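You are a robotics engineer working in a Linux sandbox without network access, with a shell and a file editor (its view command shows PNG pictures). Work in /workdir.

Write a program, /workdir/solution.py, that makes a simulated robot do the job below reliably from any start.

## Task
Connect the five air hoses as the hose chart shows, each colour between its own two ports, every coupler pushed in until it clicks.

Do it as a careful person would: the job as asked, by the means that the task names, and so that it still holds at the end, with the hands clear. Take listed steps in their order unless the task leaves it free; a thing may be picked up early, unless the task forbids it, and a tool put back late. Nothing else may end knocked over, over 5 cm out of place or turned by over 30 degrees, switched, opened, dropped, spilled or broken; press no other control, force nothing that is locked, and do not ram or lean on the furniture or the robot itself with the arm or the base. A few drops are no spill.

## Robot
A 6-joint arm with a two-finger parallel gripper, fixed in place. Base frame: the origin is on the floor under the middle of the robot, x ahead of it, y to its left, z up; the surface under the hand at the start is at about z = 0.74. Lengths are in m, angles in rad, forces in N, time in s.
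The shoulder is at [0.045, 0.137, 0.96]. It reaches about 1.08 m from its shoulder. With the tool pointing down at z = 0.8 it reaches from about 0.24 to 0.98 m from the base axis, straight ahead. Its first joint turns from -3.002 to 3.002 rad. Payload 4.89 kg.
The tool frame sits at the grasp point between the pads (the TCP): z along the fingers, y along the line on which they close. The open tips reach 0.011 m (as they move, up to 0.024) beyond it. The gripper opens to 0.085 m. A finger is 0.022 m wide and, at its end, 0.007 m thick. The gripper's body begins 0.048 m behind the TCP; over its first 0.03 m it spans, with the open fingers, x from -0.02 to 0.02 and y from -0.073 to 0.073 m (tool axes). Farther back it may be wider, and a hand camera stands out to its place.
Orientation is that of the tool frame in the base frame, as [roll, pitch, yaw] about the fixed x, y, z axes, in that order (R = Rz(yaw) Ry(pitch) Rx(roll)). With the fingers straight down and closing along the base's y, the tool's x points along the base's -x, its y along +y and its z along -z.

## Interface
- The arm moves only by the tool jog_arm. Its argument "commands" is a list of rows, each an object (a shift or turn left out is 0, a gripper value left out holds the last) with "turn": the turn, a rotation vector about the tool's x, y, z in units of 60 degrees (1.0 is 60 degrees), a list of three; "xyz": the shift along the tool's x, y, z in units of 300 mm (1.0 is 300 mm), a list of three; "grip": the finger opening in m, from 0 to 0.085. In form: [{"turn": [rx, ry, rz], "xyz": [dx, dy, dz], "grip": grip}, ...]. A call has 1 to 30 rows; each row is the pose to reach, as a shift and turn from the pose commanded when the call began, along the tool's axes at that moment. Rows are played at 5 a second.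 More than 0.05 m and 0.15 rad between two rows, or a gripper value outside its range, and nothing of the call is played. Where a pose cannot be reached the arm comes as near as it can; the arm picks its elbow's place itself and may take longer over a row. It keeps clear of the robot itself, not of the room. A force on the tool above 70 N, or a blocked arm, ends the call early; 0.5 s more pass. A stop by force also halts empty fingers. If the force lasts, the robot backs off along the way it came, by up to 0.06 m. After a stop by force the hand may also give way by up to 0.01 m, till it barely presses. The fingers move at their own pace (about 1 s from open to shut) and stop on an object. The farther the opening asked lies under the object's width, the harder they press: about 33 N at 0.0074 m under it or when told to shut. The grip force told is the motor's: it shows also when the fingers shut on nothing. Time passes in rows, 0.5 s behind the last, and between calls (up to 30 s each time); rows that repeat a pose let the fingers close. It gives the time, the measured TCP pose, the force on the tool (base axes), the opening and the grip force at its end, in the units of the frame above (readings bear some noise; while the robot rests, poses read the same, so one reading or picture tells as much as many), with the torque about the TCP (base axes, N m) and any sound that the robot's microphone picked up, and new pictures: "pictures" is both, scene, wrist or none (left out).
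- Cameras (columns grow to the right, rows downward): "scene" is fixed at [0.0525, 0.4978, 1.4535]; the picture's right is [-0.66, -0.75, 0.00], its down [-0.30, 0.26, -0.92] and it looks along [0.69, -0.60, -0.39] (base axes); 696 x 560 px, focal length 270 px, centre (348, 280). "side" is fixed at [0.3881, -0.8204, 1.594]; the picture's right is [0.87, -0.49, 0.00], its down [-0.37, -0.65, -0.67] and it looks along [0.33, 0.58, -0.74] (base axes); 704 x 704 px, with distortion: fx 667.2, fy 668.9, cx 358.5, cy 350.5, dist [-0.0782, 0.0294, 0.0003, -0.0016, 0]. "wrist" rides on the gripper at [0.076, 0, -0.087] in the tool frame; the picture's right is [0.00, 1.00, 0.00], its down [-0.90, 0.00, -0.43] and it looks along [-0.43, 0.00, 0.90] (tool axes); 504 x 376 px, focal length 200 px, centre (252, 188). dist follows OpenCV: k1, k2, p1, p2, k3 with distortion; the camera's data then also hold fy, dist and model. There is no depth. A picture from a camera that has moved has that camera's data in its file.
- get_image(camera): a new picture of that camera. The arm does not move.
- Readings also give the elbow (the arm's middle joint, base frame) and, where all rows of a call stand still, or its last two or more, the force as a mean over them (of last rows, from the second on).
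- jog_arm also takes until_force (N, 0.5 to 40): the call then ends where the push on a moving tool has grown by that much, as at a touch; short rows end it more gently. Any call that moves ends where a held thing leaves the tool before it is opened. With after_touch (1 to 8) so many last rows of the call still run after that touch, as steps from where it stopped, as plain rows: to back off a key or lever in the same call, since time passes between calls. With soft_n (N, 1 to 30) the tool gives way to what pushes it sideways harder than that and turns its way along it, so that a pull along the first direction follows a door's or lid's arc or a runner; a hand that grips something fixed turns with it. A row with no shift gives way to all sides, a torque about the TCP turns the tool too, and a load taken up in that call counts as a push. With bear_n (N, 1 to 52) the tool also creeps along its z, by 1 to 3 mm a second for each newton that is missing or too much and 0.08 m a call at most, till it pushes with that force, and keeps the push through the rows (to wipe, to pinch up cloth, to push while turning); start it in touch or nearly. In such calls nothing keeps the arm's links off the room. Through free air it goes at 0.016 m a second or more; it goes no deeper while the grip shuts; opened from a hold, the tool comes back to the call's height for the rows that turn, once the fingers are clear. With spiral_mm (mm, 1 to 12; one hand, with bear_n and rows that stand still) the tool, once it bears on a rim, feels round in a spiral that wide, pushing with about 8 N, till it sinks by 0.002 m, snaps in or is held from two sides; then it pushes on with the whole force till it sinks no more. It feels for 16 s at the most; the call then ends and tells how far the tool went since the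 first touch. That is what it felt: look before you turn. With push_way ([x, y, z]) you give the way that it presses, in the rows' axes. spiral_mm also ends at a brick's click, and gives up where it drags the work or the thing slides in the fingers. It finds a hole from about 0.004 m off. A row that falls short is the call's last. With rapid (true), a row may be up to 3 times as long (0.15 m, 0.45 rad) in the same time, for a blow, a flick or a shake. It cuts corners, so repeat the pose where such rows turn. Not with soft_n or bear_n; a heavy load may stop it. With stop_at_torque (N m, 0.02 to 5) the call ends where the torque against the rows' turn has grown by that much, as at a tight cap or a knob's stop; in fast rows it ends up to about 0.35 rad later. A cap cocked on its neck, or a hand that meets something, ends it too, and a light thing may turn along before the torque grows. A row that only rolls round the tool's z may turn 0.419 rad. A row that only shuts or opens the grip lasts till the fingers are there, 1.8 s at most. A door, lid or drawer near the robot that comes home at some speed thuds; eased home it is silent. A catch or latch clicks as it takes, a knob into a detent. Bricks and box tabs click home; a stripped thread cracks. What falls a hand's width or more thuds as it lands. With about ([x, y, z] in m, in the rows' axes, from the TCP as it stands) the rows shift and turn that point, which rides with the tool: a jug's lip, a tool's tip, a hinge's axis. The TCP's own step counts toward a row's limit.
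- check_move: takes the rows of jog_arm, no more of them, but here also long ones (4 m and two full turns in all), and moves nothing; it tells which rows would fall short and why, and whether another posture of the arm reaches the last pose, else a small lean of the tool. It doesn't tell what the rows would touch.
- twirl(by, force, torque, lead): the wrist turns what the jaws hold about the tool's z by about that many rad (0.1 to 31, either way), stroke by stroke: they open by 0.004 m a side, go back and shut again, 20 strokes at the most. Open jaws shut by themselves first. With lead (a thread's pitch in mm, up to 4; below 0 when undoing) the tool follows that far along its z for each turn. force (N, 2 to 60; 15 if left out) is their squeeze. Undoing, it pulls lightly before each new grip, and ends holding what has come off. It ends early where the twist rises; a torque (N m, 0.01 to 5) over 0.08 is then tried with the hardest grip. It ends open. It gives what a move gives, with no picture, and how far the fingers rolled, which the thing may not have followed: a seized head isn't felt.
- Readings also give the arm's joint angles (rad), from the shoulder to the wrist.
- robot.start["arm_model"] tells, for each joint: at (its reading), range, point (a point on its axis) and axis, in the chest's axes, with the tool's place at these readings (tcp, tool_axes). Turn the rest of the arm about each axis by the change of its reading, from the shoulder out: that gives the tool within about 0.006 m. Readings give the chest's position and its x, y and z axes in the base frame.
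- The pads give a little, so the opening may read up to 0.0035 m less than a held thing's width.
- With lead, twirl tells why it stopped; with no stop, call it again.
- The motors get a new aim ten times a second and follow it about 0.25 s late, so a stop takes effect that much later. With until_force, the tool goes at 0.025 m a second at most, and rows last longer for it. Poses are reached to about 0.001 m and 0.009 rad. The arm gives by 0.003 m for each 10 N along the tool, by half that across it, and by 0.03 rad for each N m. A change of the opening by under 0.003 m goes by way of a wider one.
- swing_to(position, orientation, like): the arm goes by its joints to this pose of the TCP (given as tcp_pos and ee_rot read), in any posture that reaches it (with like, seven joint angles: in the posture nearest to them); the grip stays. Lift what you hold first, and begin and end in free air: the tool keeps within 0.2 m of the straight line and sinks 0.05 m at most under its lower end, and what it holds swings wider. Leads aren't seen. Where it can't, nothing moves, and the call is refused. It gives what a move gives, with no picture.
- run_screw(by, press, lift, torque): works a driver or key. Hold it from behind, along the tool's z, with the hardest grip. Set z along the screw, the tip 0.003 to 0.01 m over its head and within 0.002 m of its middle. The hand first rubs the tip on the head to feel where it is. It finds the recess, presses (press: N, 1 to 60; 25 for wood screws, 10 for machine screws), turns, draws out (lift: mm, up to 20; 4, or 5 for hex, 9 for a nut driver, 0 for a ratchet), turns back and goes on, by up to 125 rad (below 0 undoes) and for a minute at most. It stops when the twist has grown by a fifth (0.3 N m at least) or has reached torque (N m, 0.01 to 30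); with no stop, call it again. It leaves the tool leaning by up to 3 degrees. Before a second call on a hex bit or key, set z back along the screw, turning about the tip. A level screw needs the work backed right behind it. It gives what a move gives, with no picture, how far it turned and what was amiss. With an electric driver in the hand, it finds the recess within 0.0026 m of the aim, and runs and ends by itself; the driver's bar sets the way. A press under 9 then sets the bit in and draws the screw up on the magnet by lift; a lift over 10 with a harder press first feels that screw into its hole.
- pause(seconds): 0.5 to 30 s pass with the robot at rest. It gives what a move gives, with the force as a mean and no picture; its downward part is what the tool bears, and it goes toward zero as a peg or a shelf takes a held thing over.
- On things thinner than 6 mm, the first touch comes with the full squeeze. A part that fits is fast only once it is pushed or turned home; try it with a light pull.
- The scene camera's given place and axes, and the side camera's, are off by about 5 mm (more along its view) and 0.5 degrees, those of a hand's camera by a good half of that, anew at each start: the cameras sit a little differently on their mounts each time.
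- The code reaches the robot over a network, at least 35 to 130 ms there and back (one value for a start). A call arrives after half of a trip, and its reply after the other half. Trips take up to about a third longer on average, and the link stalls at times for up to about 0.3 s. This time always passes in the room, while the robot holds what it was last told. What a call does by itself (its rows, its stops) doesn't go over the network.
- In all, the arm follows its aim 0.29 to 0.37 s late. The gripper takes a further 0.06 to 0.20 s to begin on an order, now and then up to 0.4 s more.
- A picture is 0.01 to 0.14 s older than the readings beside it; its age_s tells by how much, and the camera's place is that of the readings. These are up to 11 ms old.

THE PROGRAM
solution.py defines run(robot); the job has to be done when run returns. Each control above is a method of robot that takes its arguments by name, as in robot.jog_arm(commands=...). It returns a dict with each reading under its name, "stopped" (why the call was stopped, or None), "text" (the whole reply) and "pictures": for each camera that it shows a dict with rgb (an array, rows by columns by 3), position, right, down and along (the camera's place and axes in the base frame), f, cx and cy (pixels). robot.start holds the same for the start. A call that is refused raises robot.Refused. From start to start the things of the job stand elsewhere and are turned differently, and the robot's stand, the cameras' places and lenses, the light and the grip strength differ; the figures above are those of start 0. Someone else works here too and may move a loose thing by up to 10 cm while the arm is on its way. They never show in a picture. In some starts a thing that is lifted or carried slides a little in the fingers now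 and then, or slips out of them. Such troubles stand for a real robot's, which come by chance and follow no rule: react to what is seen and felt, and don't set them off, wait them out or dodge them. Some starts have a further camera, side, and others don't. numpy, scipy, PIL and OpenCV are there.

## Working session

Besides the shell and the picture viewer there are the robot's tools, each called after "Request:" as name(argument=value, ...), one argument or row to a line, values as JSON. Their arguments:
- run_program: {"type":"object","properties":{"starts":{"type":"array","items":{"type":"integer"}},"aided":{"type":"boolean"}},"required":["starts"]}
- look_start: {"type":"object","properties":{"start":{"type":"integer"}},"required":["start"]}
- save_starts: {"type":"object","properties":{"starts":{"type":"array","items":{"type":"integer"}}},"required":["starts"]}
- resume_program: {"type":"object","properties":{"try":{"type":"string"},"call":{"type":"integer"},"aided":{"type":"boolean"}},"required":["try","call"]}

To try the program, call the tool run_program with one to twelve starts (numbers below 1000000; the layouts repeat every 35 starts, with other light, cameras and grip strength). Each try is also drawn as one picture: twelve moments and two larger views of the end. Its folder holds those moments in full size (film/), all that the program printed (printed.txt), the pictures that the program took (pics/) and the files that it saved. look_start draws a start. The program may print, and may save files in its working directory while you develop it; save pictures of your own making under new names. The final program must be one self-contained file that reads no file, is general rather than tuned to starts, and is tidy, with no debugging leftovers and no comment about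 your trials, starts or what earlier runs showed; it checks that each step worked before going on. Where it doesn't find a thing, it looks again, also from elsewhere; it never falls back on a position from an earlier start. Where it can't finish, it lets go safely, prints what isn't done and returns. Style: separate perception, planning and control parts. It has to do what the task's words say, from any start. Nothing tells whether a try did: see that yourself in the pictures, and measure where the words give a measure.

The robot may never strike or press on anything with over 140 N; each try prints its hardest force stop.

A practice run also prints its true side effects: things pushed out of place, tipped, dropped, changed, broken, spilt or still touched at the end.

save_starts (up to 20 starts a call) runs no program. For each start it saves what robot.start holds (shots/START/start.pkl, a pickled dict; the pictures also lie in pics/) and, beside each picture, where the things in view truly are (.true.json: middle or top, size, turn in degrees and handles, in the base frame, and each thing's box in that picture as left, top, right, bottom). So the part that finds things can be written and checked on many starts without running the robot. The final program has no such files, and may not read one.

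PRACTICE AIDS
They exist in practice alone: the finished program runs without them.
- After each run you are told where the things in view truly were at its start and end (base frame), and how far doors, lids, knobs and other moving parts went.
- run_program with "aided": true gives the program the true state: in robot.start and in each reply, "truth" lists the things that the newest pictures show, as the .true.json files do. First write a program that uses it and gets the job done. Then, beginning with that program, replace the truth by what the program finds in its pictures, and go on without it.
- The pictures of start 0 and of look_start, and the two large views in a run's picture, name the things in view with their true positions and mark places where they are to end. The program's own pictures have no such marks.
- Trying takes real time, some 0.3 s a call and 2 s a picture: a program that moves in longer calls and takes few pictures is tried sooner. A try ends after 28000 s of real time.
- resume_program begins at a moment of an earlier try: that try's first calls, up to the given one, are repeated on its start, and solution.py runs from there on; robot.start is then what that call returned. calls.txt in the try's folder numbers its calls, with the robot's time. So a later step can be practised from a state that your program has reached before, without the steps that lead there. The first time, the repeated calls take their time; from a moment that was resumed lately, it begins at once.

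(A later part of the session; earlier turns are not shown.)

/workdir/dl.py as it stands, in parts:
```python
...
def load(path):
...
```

```bash
cd /workdir && cat src/53_scene.py src/55_plan.py | tail -n +331; cat dev_log.py dev_e12.py dev_run.py
```

```text
            if np.min(self.room([pose, moved(pose, 0.05 * UP)], pinch_opening(tow.radius), hoses)[:2]) > 0.0015:
                path = path_of(index, pose)
                if path and np.min(self.room(self.kinematics.along([pose] + path), HOLD_OPENING, hoses)[:2]) > least_gap:
                    return tow._replace(path=path)
        return None

    def lead(self, colour, line, stops):
        """A tow that leads the end at which the line begins through stops: places and ways in the rig's frame."""
        rig, stubs = self.scene.rig, LINE_STEP * np.arange(len(line))
        unseen = 0 if begins_with_coupler(line, self.scene.clouds[colour]) else np.clip(shortfall(colour, line) - 0.02, 0, 0.1)

        def path_of(index, pose):
            lift, heading = (0.025 + 0.75 * stubs[index]) * UP, unit(line[0] - line[max(index, 7)])
            path = [moved(pose, lift)]
            for place, way in stops:
                way = rig.axes[:, :2] @ way
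                swing = turn(UP * np.arctan2(np.cross(heading, way)[2], heading @ way))
                end = rig.to_base((*place, HOSE_RADIUS)) - unseen * way
                path.append(Pose(end + swing @ (pose.p - line[0]) + lift, swing @ pose.R))
            return path + [moved(path[-1], 0.005 * UP - lift)]

        return self.tow(colour, line, np.where(stubs < 0.16, 8 * stubs, np.inf), path_of)

    def fetch(self, colour, line):
        """A tow along the lane behind the row and out past its end."""
        line = min(line, line[::-1], key=lambda way: self.scene.rig.to_rig(way[0])[0])
        u = self.scene.rig.to_rig(line[0])[0]
        lane = [((place, LANE), (-1, 0)) for place in (u - 0.06, ROW_END + 0.02) if ROW_END < place < u]
        return self.lead(colour, line, lane + [PARKING.get(colour, PARKING["black"])])

    def loosen(self, colour, line):
        """A short tow, by whatever part can be pinched, to the side that has more room."""
        hoses, back = self.scene.hoses(colour), self.scene.rig.back

        def room_at(way, point):
            return min(hoses.query(point + way)[0], self.scene.distance((point + way)[None])[0] - 0.02)

        def path_of(index, pose):
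            way = max((step * back for step in (0.04, -0.04, 0.07)), key=lambda way: room_at(way, line[index]))
            return [moved(pose, step) for step in (0.03 * UP, 0.03 * UP + way, 0.005 * UP + way)]

        along = self.scene.rig.to_rig(line)[:, 0]
        return self.tow(colour, line, 3 * (along - along.min()), path_of)

    def spread(self, colour, line):
        """A tow that brings one end to open table in front of the row."""
        rig, hoses, tows = self.scene.rig, self.scene.hoses(colour), []
        for way in (line, line[::-1]):
            if self.scene.is_far_in(way[0]):
                continue
            u, sign = rig.to_rig(way[0])[0], np.sign((way[0] - way[-1]) @ rig.along)
            places = [(np.clip(u + sign * on, -0.2, 0.8), v) for on in (0.04, 0.1) for v in (-0.14, -0.1, -0.18)]
            place = max(places, key=lambda place: min(hoses.query(rig.to_base((*place, 0)))[0], 0.05))
            tows.append(self.lead(colour, way, [(place, (sign, 0))]))
        return min(filter(None, tows), key=by_cost, default=None)

    # ---- Pushing with the finger tips ------------------------------------------------

    def push(self, start, end):
        """The poses that take the lowest edge of the fingers down to start and on to end, or None."""
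        pivot, hoses = unit(np.cross(start - self.kinematics.shoulder, UP)), self.scene.hoses()
        for lean, aside, spin in product((0.5, 0.7, 0.9), (0, 0.3, -0.3), (0, 1.4, -1.4, 2.4, -2.4)):
            R = turn(aside * UP) @ turn(lean * pivot) @ turn(spin * UP) @ FINGERS_DOWN
            tips = finger_tips(Pose(np.zeros(3), R), PUSH_OPENING)
            edge = np.r_[finger_reach(PUSH_OPENING) * R[:2, 2], tips[:, 2].min()]
            poses = [Pose(place - edge, R) for place in (start + 0.03 * UP, start, end)]
            if self.kinematics.reaches(poses[-1]) and np.min(self.room(poses[:2], PUSH_OPENING, hoses)) > 0.003:
                return poses
        return None

    def chart_push(self):
        """The push that does most to set the chart back: on its face, or after that on its side. Or None."""
        chart, home, pushes = self.scene.chart, self.scene.chart_at_first, []
        for side, place, share in product((-1, 1), (0.85, 0.6, 0.35), (1, 0.8, 0.6)):
            drift = (chart.corner(-side) - home.corner(-side)) @ home.right * home.right
            start = chart.corner(side * place)
            way = share * (home.corner(side * place) + drift - start)
            if way @ chart.back > 0.015:
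                start = start + 0.022 * UP
                pushes.append((way @ chart.back, start - 0.02 * chart.back, start + way + 0.007 * chart.back))
        drift = (chart.middle - home.middle) @ chart.right
        if abs(drift) > 0.022:
            out, edge = np.sign(drift) * chart.right, chart.corner(np.sign(drift)) + 0.025 * chart.back + 0.012 * UP
            pushes.append((0, edge + 0.035 * out, edge + (0.009 - abs(drift)) * out))
        pushes = (self.push(start, end) for _, start, end in sorted(pushes, key=lambda push: -push[0]))
        return next((push + push[:1] for push in pushes if push), None)

    # ---- Bringing a coupler to its port ----------------------------------------------

    def lay_at(self, colour, port, out):
        """The cost and place of laying a hose from a port along the front of the row, so far out."""
        rig, other = self.scene.rig, sum(self.scene.wiring[colour]) - port
        onward = rig.along * np.sign(other - port)
        spot = rig.to_base((PORTS[port, 0], -out, 0.003)) + 0.85 * HOSE_LENGTH[colour] * onward
        near = self.scene.hoses(colour).query([spot, spot - 0.025 * onward])[0].min()
        hemmed = self.scene.wall_distance(spot - 0.08 * onward + 0.15 * UP)
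        under_arch = self.scene.wall_distance(self.scene.nut(other) + 0.1 * UP) < 0
        usual = LAY_LINES[int(other < port) + (HOSE_LENGTH[colour] > 0.5)]
        cost = (15 * max(0.035 - near, 0) + 3 * abs(out - usual) + 6 * max(0.12 - hemmed, 0)
                + 0.3 * under_arch + 0.25 * self.scene.times_tried(colour, spot))
        return Lay(cost, port, out, spot)

    def lay(self, coupler):
        """For a hose's first coupler: its port, chosen so that the hose trails toward the other."""
        first, last = self.scene.wiring[coupler.colour]
        heading = coupler.axis @ self.scene.rig.along
        ports = [port for port, sign in ((last, -1), (first, 1)) if sign * heading < 0.75]
        return min((self.lay_at(coupler.colour, port, out) for port in ports for out in LAY_LINES), key=by_cost)

    def above_port(self, held, port, height):
        """The pose with the held coupler upright so high over the port, the hand where it has most room."""
        rig, hoses = self.scene.rig, self.scene.hoses(held.colour)
        headings = np.radians([0, -10, 10, -20, 20])
        seats = [upright_pose(held, rig.ports[port] - SEATED_DEPTH * UP, turn(UP * heading) @ -rig.back)
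                 for heading in headings]
        gaps = self.room(seats, RELEASE_OPENING, hoses).solid
        seat = seats[np.argmax(np.minimum(gaps, 0.003) - 0.004 * np.abs(headings))]
        return moved(seat, (SEATED_DEPTH + height) * UP)

    def off_port(self, held, port):
        """The pose with the open fingers just drawn off a coupler in its port."""
        seat = self.above_port(held, port, -SEATED_DEPTH)
        poses = [moved(seat, lift * UP - 0.035 * across(UP, seat.R[:, 2])) for lift in (0.008, 0.02, 0.032)]
        return next(filter(self.kinematics.reaches, poses), poses[-1])

    def from_best_side(self, held, port, path_of):
        """The path (by the side the hand is on) that leads on to the port with the least out of reach."""
        scene, above, best = self.scene, self.above_port(held, port, 0.014), (np.inf, None)
        away = UP * np.sign(2 * port - sum(scene.wiring[held.colour]))
        for heading in (0, 0.3, 0.6, -0.3, 0.9, -0.6, 1.2, -0.9):
            path = path_of(turn(away * heading) @ -scene.rig.back)
            misses = sum(not self.kinematics.reaches(pose) for pose in path[:1] + self.kinematics.along(path + [above]))
            best = min(best, (misses, path), key=lambda option: option[0])
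            if misses == 0:
                break
        return best[1]

    def before_port(self, held, port):
        """The pose from which the held coupler is brought in under the standing hoses."""
        tip = self.scene.rig.ports[port] + 0.025 * UP - FRONT * self.scene.rig.back
        return self.from_best_side(held, port, lambda side: [upright_pose(held, tip, side)])[0]

    def laying(self, held, lay, start):
        """Waypoints up from start till the hose hangs over its spot, and from there down to before the port."""
        rig, length = self.scene.rig, HOSE_LENGTH[held.colour]
        last = rig.ports[lay.port] + 0.025 * UP - lay.out * rig.back
        onward = rig.along * np.sign((lay.spot - last) @ rig.along)
        first = lay.spot - 0.115 * onward + (length - 0.055) * UP
        u, v, _ = rig.to_rig(in_base(start, held).tip)
        places = [(u, v)]
        if self.scene.is_behind_row(start.p) and not self.scene.seated:
            places = [(u - 0.1 * in_base(start, held).axis @ rig.along, min(v, LANE))]
        elif self.scene.is_behind_row(start.p) or u < 0:
            places += [(min(u, ROW_END), v), (min(u, ROW_END), -lay.out)]
        tips = [rig.to_base((*place, length + 0.04)) for place in places] + [first + 0.09 * UP]
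        tips += [last + (first - last) * [1 - np.sin(angle), 1 - np.sin(angle), np.cos(angle)]
                 for angle in np.linspace(0, np.pi / 2, 7)]
        leans = 0.7 * np.r_[np.ones(len(places) + 3), 0.9, 0.7, 0.4, 0.15, 0]
        path = self.from_best_side(held, lay.port, lambda side: [
            upright_pose(held, tip, side, lean * np.cross(UP, onward)) for tip, lean in zip(tips, leans)])
        return [list(filter(self.kinematics.reaches, part)) for part in (path[:-7], path[-7:])]

    def on_leash(self, held, start):
        """A test of poses: the held end stays near its hose's seated end, and in front of the row."""
        scene = self.scene
        anchor = scene.nut(scene.ends_in(held.colour)[0])

        def stretch(pose):
            return np.linalg.norm(behind_tip(in_base(pose, held), NUT_END) - anchor)

        longest = max(0.88 * HOSE_LENGTH[held.colour], stretch(start) + 0.012)
        return lambda pose: stretch(pose) < longest and not scene.is_behind_row(in_base(pose, held).tip)


class Jam:
    """Plans for a hose that is jammed in the fold between the chart's board and its base.

    The chart is so light that it follows any pull. So the end that comes out at its side is brought
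    forward and then levered out: the hand tilts, and holds the board's edge back with its body.
    Places are x out from the corner and y back from the fold.
    """

    def __init__(self, planner, colour, line):
        scene, side = planner.scene, planner.scene.caught[colour]
        self.planner, self.colour, self.table = planner, colour, scene.rig.table
        self.out, self.back, self.corner = side * scene.chart.right, scene.chart.back, scene.chart.corner(side)
        self.astray = self.corner - scene.chart_at_first.corner(side)
        self.line = max(line, line[::-1], key=lambda way: way[0] @ self.out)
        self.x, self.y = np.array([self.out, self.back]) @ (self.line - self.corner).T
        self.fold = self.line[np.argmax((self.x < 0) & (self.y < 0))]

    def place(self, x, y, height):
        return np.r_[(self.corner + x * self.out + y * self.back)[:2], self.table + height]

    def lever(self):
        costs = np.where((self.x > 0.013) & (self.x < 0.05) & (self.y < 0.04), 40 * self.x, np.inf)
        return self.planner.tow(self.colour, self.line, costs, self._stroke, -np.inf)

    def _stroke(self, _, pose):
        """Tilts the hand against the board's edge as the tips draw away; then sweeps the hose forward."""
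        upright = np.array([self.out, np.cross(self.out, UP), -UP]).T
        stub = (pose.p + finger_reach(0.005) * pose.R[:, 2] - self.corner) @ self.out
        tilts = np.array([0.15, 0.3, 0.45, 0.6, 0.3, 0.1])
        pulls = np.maximum.accumulate(np.maximum(stub, 0.01 + 0.095 * np.sin(tilts)))
        for roll in (0.05, 0.1, 0.15, 0.2) if pose.R[:, 0] @ self.out > 0 and stub < 0.045 else ():
            turns = turn(np.outer(tilts, np.cross(self.out, UP))) @ turn(roll * np.cross(self.back, UP)) @ upright
            tips = [self.place(pull, 0.015 + 0.03 * roll, 0.004 + 0.012 * tilt) for tilt, pull in zip(tilts, pulls)]
            tips[-1] = self.place(pulls[-1] - 0.015, -0.03, 0.005)
            path = [Pose(tip - finger_reach(0.005) * R[:, 2], R) for tip, R in zip(tips, turns)]
            if min(map(self.planner.kinematics.slack, path)) > -0.005:
                return path
        return None

    def swing(self):
        """For an end that points backward: a tow that swings it forward about the fold. Or None."""
        steep = self.y[np.argmax(self.x < 0.025)] > 0.022
        costs = np.where((self.x > 0.015) & steep, -5 * self.x, np.inf)
        return self.planner.tow(self.colour, self.line, costs, self._arc)

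    def _arc(self, index, pose):
        spoke = self.line[index] - self.fold
        angle = (np.arctan2(spoke @ self.back, spoke @ self.out) + 0.3) * np.cross(self.back, self.out)
        return [Pose(self.fold + R @ (pose.p - self.fold) + 0.005 * UP, R @ pose.R)
                for R in turn(np.outer([0, 0.5, 1], angle))]

    def rake(self):
        """For an end that cannot be pinched: a push that sweeps it forward, and the chart with it. Or None."""
        starts = [(x, y + gap) for x, y in zip(self.x[::-1], self.y[::-1]) if 0.025 < x < 0.06 for gap in (0.025, 0.035)]
        pushes = (self.planner.push(self.place(x, y, 0.0015), self.place(x + 0.01, -0.035, 0.0015)) for x, y in starts)
        return next(filter(None, pushes), None) if self.astray @ self.back > -0.055 else None




import pickle as _pk
class Spy:
    def __init__(s, robot):
        s.robot=robot; s.start=robot.start; s.Refused=robot.Refused; s.log=[]; s.last={k:v for k,v in robot.start.items() if k!='pictures'}; s.tag=''; s.n=0
    def __getattr__(s, name):
        def call(**kw):
            r=getattr(s.robot,name)(**kw); s.n+=1
            if 'tcp_pos' in r: s.last={k:v for k,v in r.items() if k!='pictures'}
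            if r.get('pictures'):
                e=dict(s.last); e.update(pictures=r['pictures'],truth=r.get('truth'),tag=s.tag,call=s.n); s.log.append(e)
            return r
        return call
    def save(s):
        for e in s.log:
            for p in e['pictures'].values():
                if 'rgb' in p and p['rgb'].ndim==3: p['png']=cv2.imencode('.png',p['rgb'])[1]; p.pop('rgb')
        _pk.dump({'start':{k:v for k,v in s.start.items() if k!='pictures'},'log':s.log},open('log.pkl','wb'))
def patch():
    global _MAXT; _MAXT=2600
    _trace(Job,'push',False,False,before=lambda n,*a:(_tag(n),_log('PUSH',_f(a[0]))),after=_side)
    _trace(Job,'lever',False,False,before=lambda n,*a:(_tag(n),_log('TOW LEVER',_f(a[0]))),after=_side)
    fh=Job.free_hose
    def free_hose(self,colour,line):
        J=Jam(self.planner,colour,line); n=np.argmax(J.x<-0.05)
        _log('X line',colour,(np.c_[J.x,J.y][:n][::-3][::-1][-8:]*1e3).round().astype(int).tolist(),'end',round(J.x[0]*1e3),'corner',((J.corner-self.scene.chart_at_first.corner(self.scene.caught[colour]))@np.array([J.out,J.back]).T*1e3).round())
        return fh(self,colour,line)
    Job.free_hose=free_hose

np.set_printoptions(suppress=True)
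import time as _t, traceback as _tb, sys as _sys
def _f(x):
    if isinstance(x,Coupler): return f'C({x.colour} {_f(_R(x.tip)*1e3,)} {np.round(_D(x.axis),2)} {x.score:.2f})'
    if isinstance(x,Grasp): return f'G({x.cost:.2f} w{x.opening} z{np.round(_D(x.pose.R[:,2]),2)} yz{x.pose.R[2,1]:.2f})'
    if isinstance(x,Lay): return f'L({x.cost:.2f} p{x.port} {_f(_R(x.spot)*1e3)})'
    if isinstance(x,Tow): return f'T({x.colour} {x.cost:.2f} r{x.radius} {_f(_R(x.point)*1e3)} z{x.pose.R[2,2]:.2f} to {_f(x.path[-1])})'
    if isinstance(x,Pose): return f'P({_f(_R(x.p)*1e3)})'
    if isinstance(x,View): return 'V'
    if isinstance(x,np.ndarray): return str(np.round(x,1 if np.abs(x).max(initial=0)>3 else 4)+0) if x.size<7 else f'arr{x.shape}'
    if isinstance(x,(list,tuple)): return '['+' '.join(map(_f,x[:4]))+(f' ..{len(x)}' if len(x)>4 else '')+']'
    if isinstance(x,float): return f'{x:.4f}'
    return str(x)[:90]
_J={}; _MAXSB=6; _MAXT=2000
def _R(p): return _J['job'].scene.rig.to_rig(p) if _J['job'].scene and np.linalg.norm(p)>0.2 else p
def _D(p): return p@_J['job'].scene.rig.axes if _J['job'].scene else p
def _log(*a): print(_J['spy'].n,f"{_J['spy'].last.get('t',0):.0f}",*a,file=_J['F'],flush=True)
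def _trace(owner,name,args=True,result=True,before=None,after=None):
    g=owner[name] if isinstance(owner,dict) else getattr(owner,name)
    def w(*a,**k):
        b=a if isinstance(owner,dict) else a[1:]
        if before: before(name,*b)
        t=_t.process_time()
        try: r=g(*a,**k)
        finally:
            if after: after(name,*b)
        dt=_t.process_time()-t
        if args or result: _log(name,_f(b) if args else '','->',_f(r) if result else '',f'{dt:.0f}s' if dt>2 else '')
        return r
    if isinstance(owner,dict): owner[name]=w
    else: setattr(owner,name,w)
def _tc(T,col):
    H=[t for t in T if t['name']==col+' hose']; out=[]
    for t in T:
        if t['name']==col+' coupler' and H:
            c=np.array(t['centre']); e=min(H[0]['corners'],key=lambda e:np.linalg.norm(c-e)); a=unit(c-e); out.append(Coupler(col,c+a*0.0195,a,1))
    return out
def _tag(name,*a): _J['spy'].tag=name
def _side(name,*a):
    s=_J['spy']; s.tag=name
    if 'side' in s.start['pictures']: s.get_image(camera='side')
def _state(name,*a):
    A=_J['job'].arm; _log('   ',name,_f(a),_f(A.pose),'F',np.round(_D(A.force),1),'open',A.opening,'clicks',A.clicks,str(A.stopped or '')[:60])
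_run=run
def run(robot):
    spy=_J['spy']=Spy(robot); _J['F']=open('log.txt','w'); t0=_t.time()
    init=Job.__init__
    def new(self,r): _J['job']=self; init(self,r)
    Job.__init__=new
    G=globals()
    for n in ('survey','check_chart','pick','check_seats'): _trace(Job,n,False,False,_tag)
    _trace(Job,'inspect',before=_tag); _trace(Job,'free_couplers',False); _trace(Job,'check_hold',False,False,before=_tag)
    _trace(Job,'tow',False,False,before=lambda n,*a:(_tag(n),_log('TOW',_f(a))),after=_side)
    _trace(Job,'lay_down',False,False,before=lambda n,*a:_log('LAY',_f(a)),after=_side)
    _trace(Job,'plug',False,False,before=lambda n,*a:_log('PLUG',_J['job'].held.colour,a[0],_f(_J['job'].held)),after=_side)
    _trace(Job,'grip_in_port'); _trace(Arm,'is_held_down',False)
    for n in ('fit_held','match','hose_offset'): _trace(G,n,False)
    _trace(G,'seat_lift')
    sv=Job.survey
    def survey(self):
        v,L=sv(self); sc=self.scene; m=lambda c:c.foot+0.0968*c.back; _log('chart',_f((m(sc.chart)-m(sc.chart_at_first))*1e3),round(np.degrees(sc.chart.yaw-sc.chart_at_first.yaw)),sc.caught); _log('lines',len(v),*[(c[:3],len(l)*5,*(_R(l[[0,-1]])[:,:2]*1e3).round().astype(int).tolist()) for c,l in L.items()]); return v,L
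    Job.survey=survey
    for n in ('shift','set_grip','feel_in'): _trace(Arm,n,False,False,after=_state)
    _trace(Job,'carry',False,False,after=lambda n,*a:(_state(n),len(a)>2 and _side(n)))
    gr=Planner.grasps
    def grasps(self,c):
        r=gr(self,c); _log('grasps',_f(c),_f(r[:1])); return r
    Planner.grasps=grasps
    ro=Planner.route
    def route(self,*a,**k):
        r=ro(self,*a,**k)
        if r is None or len(a)>3: _log('route',_f(a[:2]),_f(r))
        return r
    Planner.route=route
    fo=Arm.follow
    def follow(self,*a,**k):
        r=fo(self,*a,**k)
        if 'bear_n' in k or (self.stopped and k.get('until_force',12) in (12,18)): _log('FOLLOW','SPIRAL' if 'bear_n' in k else k,' | '.join(l for l in spy.last['text'].split('\n') if not l.startswith(('t:','tcp','ee_','joint','elbow','chest','wrist_t','grasp')))[:330])
        return r
    Arm.follow=follow
    rec=Job.recover; _J['sb']=0
    def recover(self):
        _log('SETBACK',_sys.exc_info()[1]); _side('setback'); rec(self); _J['sb']+=1
        if _J['sb']>=_MAXSB or spy.last['t']>_MAXT: raise KeyboardInterrupt
    Job.recover=recover
    if 'patch' in G: G['patch']()
    try: _run(spy)
    except KeyboardInterrupt: print('ABORT')
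    except Exception: _log(_tb.format_exc()); print('CRASH')
    finally:
        _side('end'); _log('real',_t.time()-t0); sc=_J['job'].scene
        if sc: _pk.dump((sc.rig.origin,sc.rig.yaw,_J['job'].arm.mount.shift,_J['job'].arm.mount.twist),open('cal.pkl','wb')); _pk.dump((sc.chart.foot,sc.chart.yaw),open('chart.pkl','wb'))
        spy.save()
```

```bash
cd /workdir && awk '$1>=130 && $1<=440' runs/030_start318/log.txt | grep -v "route\|match\|free_couplers" | cut -c1-230 | awk 'NR<=110'
```

```text
131 226 PLUG black 9 C(black [13.6  0.  35.7] [0.   0.76 0.64] 0.82)
132 229     carry [] P([614.1 -18.  103.2]) F [ 1.1 -0.8  0.5] open 0.0148 clicks 0 
134 230 fit_held  -> C(black [12.1 -0.5 36.9] [0.01 0.76 0.65] 0.90) 
138 239 FOLLOW SPIRAL wrist_force: [-1.0, 4.4, 2.3] | mean force: [-0.31, 0.93, 8.83] | opening: 0.0148 | the tool went since the first touch: [0.0001, 0.0005, -0.0118] | heard: snap | stopped in row 3: it sank and bears again, or
138 239     feel_in [] P([614.9 -18.8  77.3]) F [-0.9 -0.3  8.8] open 0.0148 clicks 1 stopped in row 3: it sank and bears again, or is held from t
140 241     shift [[-0.0007  0.0014  0.0006]] P([614.6 -18.8  77.2]) F [2.4 2.2 0.3] open 0.0148 clicks 1 
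142 243     shift [[ 0.0006 -0.0012  0.    ]] P([614.8 -18.8  77.2]) F [-3.  -2.4  3.1] open 0.0148 clicks 1 
144 244     shift [[-0.0007  0.0011  0.0012]] P([614.7 -18.7  77.3]) F [ 2.3 -1.6 -3. ] open 0.0148 clicks 1 
145 246     shift [[0.    0.    0.001]] P([614.7 -18.7  77.3]) F [ 1.7 -2.5 -2.7] open 0.0148 clicks 1 
147 248     shift [[ 0.     0.    -0.008]] P([614.7 -18.8  77.2]) F [ 1.8 -1.6 -0.3] open 0.0148 clicks 1 stopped in row 5: the force on the tool changed by as much a
149 250     shift [[-0.0006 -0.001   0.0001]] P([614.7 -18.8  77.2]) F [ 3.8  2.1 -0.1] open 0.0148 clicks 1 
151 252     shift [[ 0.0008 -0.0012  0.    ]] P([614.9 -18.9  77.2]) F [-2.6  1.9  2.9] open 0.0148 clicks 1 
153 254     shift [[0.0007 0.0009 0.0012]] P([614.9 -18.8  77.3]) F [-2.7 -1.7 -0.4] open 0.0148 clicks 1 
153 254 is_held_down  -> True 
154 256     set_grip [0.0240] P([615.6 -18.2  78.5]) F [-0.2 -0.3 -0.2] open 0.0234 clicks 1 
168 276 inspect [C(black [317.5 -87.5   3. ] [-0.84 -0.3  -0.45] 1.00)] -> [[V V V V] C(black [301.7 -91.8   2.9] [-0.83 -0.46 -0.31] 0.76)] 6s
168 276 grasps C(black [301.7 -91.8   2.9] [-0.83 -0.46 -0.31] 0.76) [G(1.72 w0.028 z[-0.41 -0.04 -0.91] yz0.20)]
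175 292     shift [[ 0.0027  0.0017 -0.0157]] P([327.5 -83.4  37.2]) F [ 0.5 -0.7  1.1] open 0.0275 clicks 1 stopped in row 4: the force on the tool changed by as much a
175 292 SETBACK a finger came down on something
177 294     set_grip [0.0275] P([327.5 -83.4  37.2]) F [ 0.2 -0.3  1.2] open 0.0275 clicks 1 
196 319 chart [ 0.2135 -0.3309  0.    ] 0 {}
196 319 lines 6 ('blu', 330, [19, -92], [337, -60]) ('red', 455, [45, 101], [484, 129]) ('yel', 630, [-142, -12], [445, 154]) ('gre', 395, [251, -173], [628, -108])
196 319 grasps C(black [302.7 -91.9   2.4] [-0.81 -0.49 -0.32] 0.73) [G(0.12 w0.028 z[-0.4  -0.05 -0.92] yz0.20)]
208 341 inspect [C(black [302.7 -91.9   2.4] [-0.81 -0.49 -0.32] 0.73)] -> [[V V V V] C(black [301.7 -92.5   3.2] [-0.83 -0.48 -0.3 ] 0.76)] 13s
208 341 grasps C(black [301.7 -92.5   3.2] [-0.83 -0.48 -0.3 ] 0.76) [G(1.75 w0.028 z[-0.39 -0.1  -0.92] yz0.13)]
215 364     shift [[ 0.0018  0.0011 -0.0159]] P([327.5 -82.9  38.6]) F [-0.  -0.2  1.3] open 0.0275 clicks 1 stopped in row 4: the force on the tool changed by as much a
215 364 SETBACK a finger came down on something
217 365     set_grip [0.0275] P([327.5 -82.9  38.7]) F [0.1 0.3 0.6] open 0.0275 clicks 1 
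236 391 chart [ 0.2135 -0.3309  0.    ] 0 {}
236 391 lines 6 ('blu', 330, [20, -95], [337, -61]) ('red', 450, [46, 100], [481, 128]) ('yel', 635, [-144, -11], [449, 153]) ('gre', 395, [251, -171], [628, -109])
236 391 grasps C(black [302.5 -91.6   2.2] [-0.82 -0.48 -0.33] 0.73) [G(0.13 w0.028 z[-0.39 -0.04 -0.92] yz0.20)]
248 411 inspect [C(black [302.5 -91.6   2.2] [-0.82 -0.48 -0.33] 0.73)] -> [[V V V V] C(black [301.8 -92.2   3. ] [-0.82 -0.48 -0.31] 0.78)] 11s
248 411 grasps C(black [301.8 -92.2   3. ] [-0.82 -0.48 -0.31] 0.78) [G(1.72 w0.028 z[-0.21 -0.05 -0.98] yz0.07)]
255 431     shift [[-0.0009  0.0034 -0.0156]] P([328.3 -78.8  39.2]) F [ 0.7 -0.6  0.3] open 0.0275 clicks 1 stopped in row 4: the force on the tool changed by as much a
255 431 SETBACK a finger came down on something
257 433     set_grip [0.0275] P([328.3 -78.8  39.2]) F [-0.  -0.1  0.3] open 0.0275 clicks 1 
261 445     set_grip [0.0000] P([614.6 -17.7  79.7]) F [-0.7  0.   0. ] open 0.0149 clicks 1 
261 445 grip_in_port [black 9 0.0000] -> True 
262 448     carry [] P([615.4 -16.6 108.8]) F [-0.4 -0.2 -0.4] open 0.0149 clicks 1 
263 450     carry [] P([ 615.5 -120.8  114.8]) F [-0.4  0.3  0.4] open 0.0149 clicks 1 
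263 450 LAY [L(0.26 p9 [ 317.5 -135.     3. ])]
264 453     carry [] P([ 592.7 -119.2  415.5]) F [-0.2 -0.1 -1.1] open 0.0149 clicks 1 
265 456     carry [] P([ 411.5 -152.8  414.1]) F [-0.5  0.9 -0.4] open 0.0149 clicks 1 
267 463     carry [] P([ 613.  -152.3  116.6]) F [ 0.1 -0.  -0.7] open 0.0149 clicks 1 
269 463 PLUG black 9 C(black [15.   0.  34.2] [0.   0.77 0.64] 1.00)
270 466     carry [] P([616.2 -18.6 102.7]) F [ 0.1 -0.2  0.3] open 0.0149 clicks 1 
272 467 fit_held  -> C(black [13.3 -0.5 36.7] [0.01 0.74 0.68] 0.90) 
275 473 FOLLOW SPIRAL wrist_force: [-2.3, 2.5, 2.0] | mean force: [-0.59, 1.65, 8.81] | opening: 0.0149 | the tool went since the first touch: [-0.002, -0.0005, -0.0078] | heard: snap | stopped in row 3: it sank and bears again, o
275 473     feel_in [] P([614.8 -18.8  78.4]) F [-1.7 -0.6  8.8] open 0.0149 clicks 2 stopped in row 3: it sank and bears again, or is held from t
277 475     shift [[-0.0006  0.0013  0.0003]] P([614.5 -18.8  78.4]) F [2.  1.2 2.3] open 0.0149 clicks 2 
279 477     shift [[ 0.0008 -0.0015  0.0008]] P([614.6 -18.6  78.5]) F [ 2.9 -1.1 -1.5] open 0.0149 clicks 2 
281 479     shift [[-0.0003 -0.0012 -0.0006]] P([614.8 -18.6  78.5]) F [-2.5 -1.1 -1.1] open 0.0149 clicks 2 
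282 480     shift [[0.    0.    0.001]] P([614.9 -18.6  78.6]) F [-3.1 -1.  -3.5] open 0.0149 clicks 2 
284 483     shift [[ 0.     0.    -0.008]] P([614.9 -18.7  78.5]) F [-3.6 -1.3  1.3] open 0.0149 clicks 2 stopped in row 5: the force on the tool changed by as much a
286 485     shift [[-0.0003  0.0017  0.0002]] P([614.8 -18.7  78.5]) F [-0.2 -0.1  0.5] open 0.0149 clicks 2 
287 486 is_held_down  -> True 
288 488     set_grip [0.0240] P([614.8 -18.7  78.5]) F [ 0.  -0.2 -0.1] open 0.0236 clicks 2 
302 510 inspect [C(black [317.5 -96.5   3. ] [-0.81 -0.37 -0.45] 1.00)] -> [[V V V V] C(black [ 304.8 -101.8    3.7] [-0.8  -0.54 -0.27] 0.79)] 10s
302 510 grasps C(black [ 304.8 -101.8    3.7] [-0.8  -0.54 -0.27] 0.79) [G(0.44 w0.028 z[-0.55 -0.21 -0.81] yz0.20)]
309 530     shift [[ 0.0025  0.0019 -0.0157]] P([329.7 -89.5  30.6]) F [ 1.5  0.6 -0.2] open 0.0276 clicks 2 
310 532     set_grip [0.0000] P([329.7 -89.6  30.5]) F [0.  0.1 0.1] open 0.0156 clicks 2 
311 533     carry [] P([334.1 -94.7  60. ]) F [-0.1  0.  -0.6] open 0.0156 clicks 2 
312 537     carry [] P([ 432.1 -124.6  114.4]) F [ 0.1 -0.7  0.2] open 0.0156 clicks 2 
312 537 PLUG black 7 C(black [ 7.1  0.  38.1] [0.   0.64 0.77] 0.76)
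313 539     carry [] P([430.5 -18.9 103.4]) F [-0.4 -0.1  0. ] open 0.0156 clicks 2 
315 540 fit_held  -> C(black [ 1.1  0.2 41.4] [-0.01  0.46  0.89] 0.72) 
319 551 FOLLOW SPIRAL wrist_force: [-0.3, 0.1, 2.2] | mean force: [-0.48, 0.51, 7.88] | opening: 0.0149 | the tool went since the first touch: [-0.0034, -0.0031, -0.0095] | stopped in row 3: it sank and bears again, or is held fro
319 551     feel_in [] P([435.3 -20.9  84.6]) F [-0.5 -0.5  7.9] open 0.0149 clicks 2 stopped in row 3: it sank and bears again, or is held from t
321 554     set_grip [0.0170] P([435.4 -20.7  84. ]) F [-0.  -0.1  0.4] open 0.0173 clicks 2 
322 556     set_grip [0.0000] P([435.4 -20.7  84.1]) F [-0.1  0.   0.1] open 0.0153 clicks 2 
323 558     shift [[ 0.     0.    -0.015]] P([435.6 -21.2  84. ]) F [-0.4  0.1  2.4] open 0.0153 clicks 2 stopped in row 6: the force on the tool changed by as much a
325 560     shift [[-0.0003 -0.0004  0.0009]] P([436.  -21.5  84.1]) F [-0.2 -0.4  0.6] open 0.0153 clicks 2 
327 562     shift [[0.    0.    0.014]] P([436.  -20.2  98.7]) F [-0.6 -0.3  0. ] open 0.0153 clicks 2 
328 563     carry [] P([430.8 -18.1 108.2]) F [-0.  -0.3 -0.9] open 0.0153 clicks 2 
330 564 fit_held  -> C(black [11.2 -0.8 24.3] [-0.04  0.99  0.12] 0.63) 
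331 568 FOLLOW {} wrist_force: [0.9, 8.4, -16.2] | opening: 0.0154 | stops so far: 1, the hardest at 88 N | stopped in row 10: the force on the tool passed its limit at 88 N (the readings are from after the stop); the commanded po
332 569 FOLLOW {} wrist_force: [-2.3, 2.4, 1.3] | opening: 0.0154 | stops so far: 2, the hardest at 88 N | stopped in row 1: the force on the tool passed its limit at 72 N (the readings are from after the stop); the commanded pose
333 570 FOLLOW {} wrist_force: [0.5, 5.4, 8.5] | opening: 0.0154 | stops so far: 3, the hardest at 88 N | stopped in row 1: the force on the tool passed its limit at 70 N (the readings are from after the stop); the commanded pose 
334 572 FOLLOW SPIRAL wrist_force: [-2.0, 1.5, 1.4] | mean force: [0.39, 2.02, 6.62] | opening: 0.0147 | the tool went since the first touch: [-0.0009, 0.0007, 0.0] | stops so far: 4, the hardest at 88 N | stopped in row 3: the fo
334 572     feel_in [] P([416.6 -25.1  80.1]) F [-2.   0.4  6.6] open 0.0147 clicks 2 stopped in row 3: the force on the tool passed its limit at 
336 575     shift [[0.    0.    0.014]] P([418.  -25.7  92.3]) F [-0.5 -0.1 -0.8] open 0.0147 clicks 2 
337 576     carry [] P([427.8 -22.   82.8]) F [-0.5  2.1  2.3] open 0.0147 clicks 2 
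339 577 fit_held  -> C(black [12.6 -0.6 10.4] [-0.05  0.88 -0.47] 0.52) 
340 579 FOLLOW {} wrist_force: [-2.1, 0.3, 0.3] | opening: 0.0147 | stops so far: 5, the hardest at 88 N | stopped in row 1: the force on the tool passed its limit at 80 N (the readings are from after the stop); the commanded pose
341 580 FOLLOW {} wrist_force: [-0.4, 5.7, 8.3] | opening: 0.0147 | stops so far: 6, the hardest at 88 N | stopped in row 1: the force on the tool passed its limit at 80 N (the readings are from after the stop); the commanded pose
342 582 FOLLOW {} wrist_force: [0.3, 6.4, 10.2] | opening: 0.0147 | stops so far: 7, the hardest at 88 N | stopped in row 2: the force on the tool passed its limit at 70 N (the readings are from after the stop); the commanded pose
343 583 FOLLOW SPIRAL wrist_force: [-3.4, 3.3, 13.7] | mean force: [0.52, 1.73, 7.66] | opening: 0.0147 | stops so far: 8, the hardest at 88 N | stopped in row 3: the force on the tool passed its limit at 70 N (the readings are fr
343 583     feel_in [] P([425.4 -23.1  75.9]) F [-1.7  0.5  7.7] open 0.0147 clicks 2 stopped in row 3: the force on the tool passed its limit at 
345 585     shift [[0.     0.0004 0.0008]] P([424.1 -22.9  76.3]) F [-2.6  3.1  6.3] open 0.0147 clicks 2 
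347 588     shift [[0.    0.    0.014]] P([423.6 -22.6  91.1]) F [-0.8 -0.3  0. ] open 0.0147 clicks 2 
348 589     carry [] P([428.4 -22.8  85.1]) F [-0.9 -0.1  0.7] open 0.0147 clicks 2 
350 590 fit_held  -> C(black [10.7 -0.6 13.5] [-0.01  0.94 -0.33] 0.42) 
351 592 FOLLOW {} wrist_force: [-0.6, 1.1, 1.0] | opening: 0.0147 | stops so far: 9, the hardest at 88 N | stopped in row 2: the force on the tool passed its limit at 70 N (the readings are from after the stop); the commanded pose
352 593 FOLLOW {} wrist_force: [1.5, 5.6, 10.7] | opening: 0.0147 | stops so far: 10, the hardest at 88 N | stopped in row 1: the force on the tool passed its limit at 70 N (the readings are from after the stop); the commanded pos
353 594 FOLLOW {} wrist_force: [-0.8, 1.5, 3.0] | opening: 0.0147 | stops so far: 11, the hardest at 88 N | stopped in row 1: the force on the tool passed its limit at 71 N (the readings are from after the stop); the commanded pos
354 598 FOLLOW SPIRAL wrist_force: [-1.0, 5.1, 2.9] | mean force: [0.83, 1.71, 7.89] | opening: 0.0147 | the tool went since the first touch: [0.0007, 0.0027, 0.0019] | stops so far: 12, the hardest at 88 N | stopped in row 3: the
354 598     feel_in [] P([419.8 -20.7  76.5]) F [-1.7  0.8  7.9] open 0.0147 clicks 2 stopped in row 3: the force on the tool passed its limit at 
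356 601     shift [[0.    0.    0.014]] P([421.1 -21.5  88.2]) F [-1.5 -1.1  0.2] open 0.0147 clicks 2 
357 604 FOLLOW {} wrist_force: [2.3, -0.3, 0.8] | opening: 0.0147 | the forearm leant on something, up to 137 N | hardest press of base, trunk or arm so far: 87 N | stops so far: 13, the hardest at 88 N | stopped in row 8: the arm
357 604     carry [] P([424.7 -86.   94.5]) F [0.3 2.3 0.8] open 0.0147 clicks 2 stopped in row 8: the arm was blocked (forearm on something 
358 604 SETBACK the arm was stopped while it carried a coupler
359 604 FOLLOW {} wrist_force: [2.3, -0.3, 0.8] | opening: 0.0147 | the forearm leant on something, up to 137 N | hardest press of base, trunk or arm so far: 87 N | stops so far: 13, the hardest at 88 N | stopped in row 8: the arm
360 606     set_grip [0.0240] P([424.9 -86.   94.1]) F [-0.1 -0.  -0. ] open 0.0238 clicks 2 
379 631 chart [ 0.2135 -0.3309  0.    ] 0 {}
379 631 lines 6 ('blu', 330, [20, -96], [337, -62]) ('red', 455, [43, 104], [482, 132]) ('yel', 635, [-143, -13], [451, 155]) ('gre', 400, [248, -166], [627, -103])
379 631 grasps C(black [ 324.4 -144.9    7.5] [-0.73 -0.68  0.  ] 0.77) [G(0.05 w0.028 z[-0.47 -0.44 -0.77] yz0.00)]
391 651 inspect [C(black [ 324.5 -144.8    4.5] [-0.72 -0.68 -0.12] 0.77)] -> [[V V V V] C(black [ 323.9 -144.4    7.5] [-0.74 -0.67  0.  ] 0.82)] 9s
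391 651 grasps C(black [ 323.9 -144.4    7.5] [-0.74 -0.67  0.  ] 0.82) [G(0.05 w0.028 z[-0.48 -0.43 -0.77] yz0.00)]
398 669     shift [[ 0.     0.    -0.016]] P([ 350.3 -122.4   25.7]) F [0.4 0.1 0.6] open 0.0275 clicks 2 
399 671     set_grip [0.0000] P([ 350.4 -122.4   26. ]) F [ 0.2 -0.3  0.7] open 0.015 clicks 2 
```

```bash
cd /workdir && cat cr.py | head -30; python - <<'E'
import pickle
L=pickle.load(open('runs/030_start318/log.pkl','rb'))['log']
print([(e['call'],list(e['pictures'])[0][0],e['tag'][:6]) for e in L if 300<e['call']<365])
E
cat src/30_hose.py | sed -n 95,235p
```

```text
# cr.py cols RUN:cam:call[,call..] ... -> v/a.png   (nearest picture of that camera at or after the call)
from dl import *
ims=[]; C={}
for a in sys.argv[2:]:
    r,cam,calls=a.split(':'); import glob; r=glob.glob(f'runs/*{r}')[-1] if '_' in r else sorted(glob.glob(f'runs/*_start{r}'))[-1]
    if r not in C: C={r:pickle.load(open(r+'/log.pkl','rb'))}
    for c in calls.split(','):
        e=next((e for e in C[r]['log'] if cam in e['pictures'] and e['call']>=int(c)),None)
        if e is None: continue
        im=cv2.imdecode(e['pictures'][cam]['png'],1)
        if cam=='side': im=np.ascontiguousarray(im[170:546,120:624])
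        cv2.putText(im,f"{r.split('start')[1]} {e['call']} {e['tag']}",(5,20),0,.6,(255,0,255),2); ims.append(im)
save('v/a.png',mont(ims,int(sys.argv[1])))
[(302, 'w', 'inspec'), (305, 'w', 'pick'), (315, 'w', 'check_'), (330, 'w', 'check_'), (339, 'w', 'check_'), (350, 'w', 'check_'), (358, 's', 'plug'), (359, 's', 'setbac'), (364, 'w', 'survey')]
def likeness(patches, tips, axes):
    """For each coupler: 1 for a perfect match, 0 for no better than a bare table."""
    error, bare = sum(np.sum(np.square(patch.compare(tips, axes)), axis=-1) for patch in patches)
    return np.mean(1 - (error + 2) / (bare + 2), axis=1)


def is_sure(coupler, allowance=0.0):
    """Yellow is judged without the contrast of its brass ends, so it has to match better."""
    return coupler.score + allowance > (0.87 if coupler.colour == "yellow" else 0.6)


def fit_coupler(views, coupler):
    """The coupler's pose that best explains the nearest views."""
    middle = behind_tip(coupler, GRIP_AT)
    patches = patches_at(views, coupler.colour, middle, 0.032, 3000)
    if len(patches) < 2:
        return coupler._replace(score=0.0)
    sides = np.array([across(coupler.axis), np.cross(coupler.axis, across(coupler.axis))])

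    def pose(x):
        axis = unit(coupler.axis + x[:, 3:] @ sides / 0.02)
        return middle + x[:, :3] + GRIP_AT * axis, axis

    def errors(x):
        return np.concatenate([patch.compare(*pose(x))[0].reshape(len(x), -1) for patch in patches], axis=1)

    tips, axes = pose(descend(errors, np.zeros(5))[None])
    return Coupler(coupler.colour, tips[0], axes[0], likeness(patches, tips, axes)[0])


def match(view, coupler):
    """How well one view shows the coupler where it is said to be; 0 if it is hidden."""
    patches = patches_at([view], coupler.colour, behind_tip(coupler, GRIP_AT), 0.032, 3000)
    return likeness(patches, coupler.tip[None], coupler.axis[None])[0] if patches else 0.0


def flipped(coupler):
    return coupler._replace(tip=behind_tip(coupler, 2 * GRIP_AT), axis=-coupler.axis)


def hose_offset(view, colour, point, way, radius):
    """The step across its way from the point to the middle of a lying hose or coupler; None if it is not there."""
    offsets = np.linspace(-0.01, 0.01, 41)[:, None] * np.cross(UP, way)
    line = point + offsets[:, None] + np.linspace(-0.006, 0.006, 7)[:, None] * way

    def colour_at(*sides):
        strips = line + np.multiply.outer(sides, np.cross(UP, way))[:, None, None]
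        return sample(view.maps[colour], view.project(strips)).mean(axis=(0, 2))

    flanks = radius + np.array([0.0005, 0.0015, 0.0025])
    ridge = colour_at(*np.linspace(0.001 - radius, radius - 0.001, 9)) - colour_at(*flanks, *-flanks)
    return offsets[ridge.argmax()] if ridge.max() > 0.25 else None


def seat_lift(views, coupler):
    """By how much a coupler that should be seated is seen to stand too high; inf if it is gone.

    The best view decides, as other hoses may hang in front of it.
    """
    lifts = np.arange(-0.003, 0.0121, 0.0005)
    tips, axes = coupler.tip + lifts[:, None] * UP, np.tile(coupler.axis, (len(lifts), 1))
    patches = patches_at(views, coupler.colour, behind_tip(coupler, GRIP_AT), 0.032, 3000, 3)
    if not patches:
        return 0.0
    if all(np.average(patch.body, weights=patch.draw(tips, axes)[0][6] + 1e-9) < 0.25 for patch in patches):
        return np.inf
    scores = np.max([likeness([patch], tips, axes) for patch in patches], axis=0)
    return lifts[scores.argmax()] if scores.max() > 0.4 else 0.0


def settle(coupler, table):
    """The coupler laid exactly flat, if it seems to lie on the bare table."""
    middle = behind_tip(coupler, GRIP_AT)
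    if middle[2] > table + BODY_RADIUS + 0.0013:
        return coupler
    axis = unit(coupler.axis * [1, 1, 0])
    return coupler._replace(tip=np.r_[middle[:2], table + BODY_RADIUS] + GRIP_AT * axis, axis=axis)


def descend(errors, x, rounds=12, probe=0.0003):
    """Gauss-Newton steps for a function that takes many parameter rows (in m) at once."""
    for _ in range(rounds):
        values = errors(x + np.r_[np.eye(len(x)), -np.eye(len(x)), np.zeros((1, len(x)))] * probe)
        slopes = (values[:len(x)] - values[len(x):-1]) / (2 * probe)
        step = -np.linalg.solve(slopes @ slopes.T + 1e4 * np.eye(len(x)), slopes @ values[-1])
        tries = x + np.array([0, 0.5, 1, 2, 4])[:, None] * step
        best = np.sum(errors(tries) ** 2, axis=1).argmin()
        x = tries[best]
        if best == 0 or np.abs(step).max() < 2e-5:
            break
    return x


def find_couplers(views, colour, cloud, allowance, most=9):
    """The couplers at the thick places of a hose's cloud, the surest first."""
    index = np.arange(160) + 0.5
    rise, around = 1 - index / 80, index * 2.399963
    ways = np.c_[np.sqrt(1 - rise ** 2) * np.cos(around), np.sqrt(1 - rise ** 2) * np.sin(around), rise]
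    axes = np.tile(ways, (3, 1))
    lengths = np.repeat(GRIP_AT + np.array([-0.005, 0, 0.005]), len(ways))[:, None]
    crowd = cKDTree(cloud).query_ball_point(cloud, 0.009, return_length=True)
    found = []
    while len(cloud) and crowd.max() > 30 and most:
        distance = np.linalg.norm(cloud - cloud[crowd.argmax()], axis=1)
        middle = cloud[distance < 0.016].mean(axis=0)
        crowd[distance < 0.024], most = 0, most - 1
        patches = patches_at(views, colour, middle, 0.034, 500)
        if len(patches) >= 2:
            scores = likeness(patches, middle + lengths * axes, axes)
            reverse = np.where(axes @ axes[scores.argmax()] < -0.5, scores, -np.inf)
            fits = [fit_coupler(views, Coupler(colour, middle + lengths[i] * axes[i], axes[i], 0.0))
                    for i in (scores.argmax(), reverse.argmax())]
            best = max(fits, key=lambda fit: fit.score)
            if is_sure(best, allowance):
                found.append(best)
                crowd[np.linalg.norm(cloud - behind_tip(best, GRIP_AT), axis=1) < 0.03] = 0
    found.sort(key=lambda coupler: -coupler.score)
    return [coupler for i, coupler in enumerate(found) if all(apart(coupler, other) > 0.014 for other in found[:i])]


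def fit_held(view, held):
    """Where the coupler sits between the pads (tool frame), starting from where it should."""
    R, middle = view.tool.R, behind_tip(held, GRIP_AT)
    patch = Patch(view, held.colour, view.tool.p + R @ middle, 0.04, 20000)
    sight = unit(middle - R.T @ (view.camera.p - view.tool.p))
    ways = np.array([np.cross(sight, [0, 1, 0]), [0, 1, 0], sight])
    sides = np.array([np.cross(held.axis, [0, 1, 0]), [0, 1, 0]])
    stiffness = np.array([100, 1000, 1000, 300, 1000])

    def pose(x):
        axis = unit(held.axis + x[:, 3:] @ sides / 0.02)
        return view.tool.p + (middle + x[:, :3] @ ways + GRIP_AT * axis) @ R.T, axis @ R.T

    def errors(x):
        return np.c_[patch.compare(*pose(x))[0].reshape(len(x), -1), x * stiffness]

    starts = np.outer(np.arange(-0.012, 0.0121, 0.002), np.eye(5)[0])
    tips, axes = pose(descend(errors, starts[np.sum(errors(starts) ** 2, axis=1).argmin()])[None])
    return in_tool(view.tool, Coupler(held.colour, tips[0], axes[0], likeness([patch], tips, axes)[0]))
```

```bash
cd /workdir && python cr.py 3 030_start318:wrist:305,315,330,339,350 030_start318:side:358 && echo ok
```

```text
ok
```

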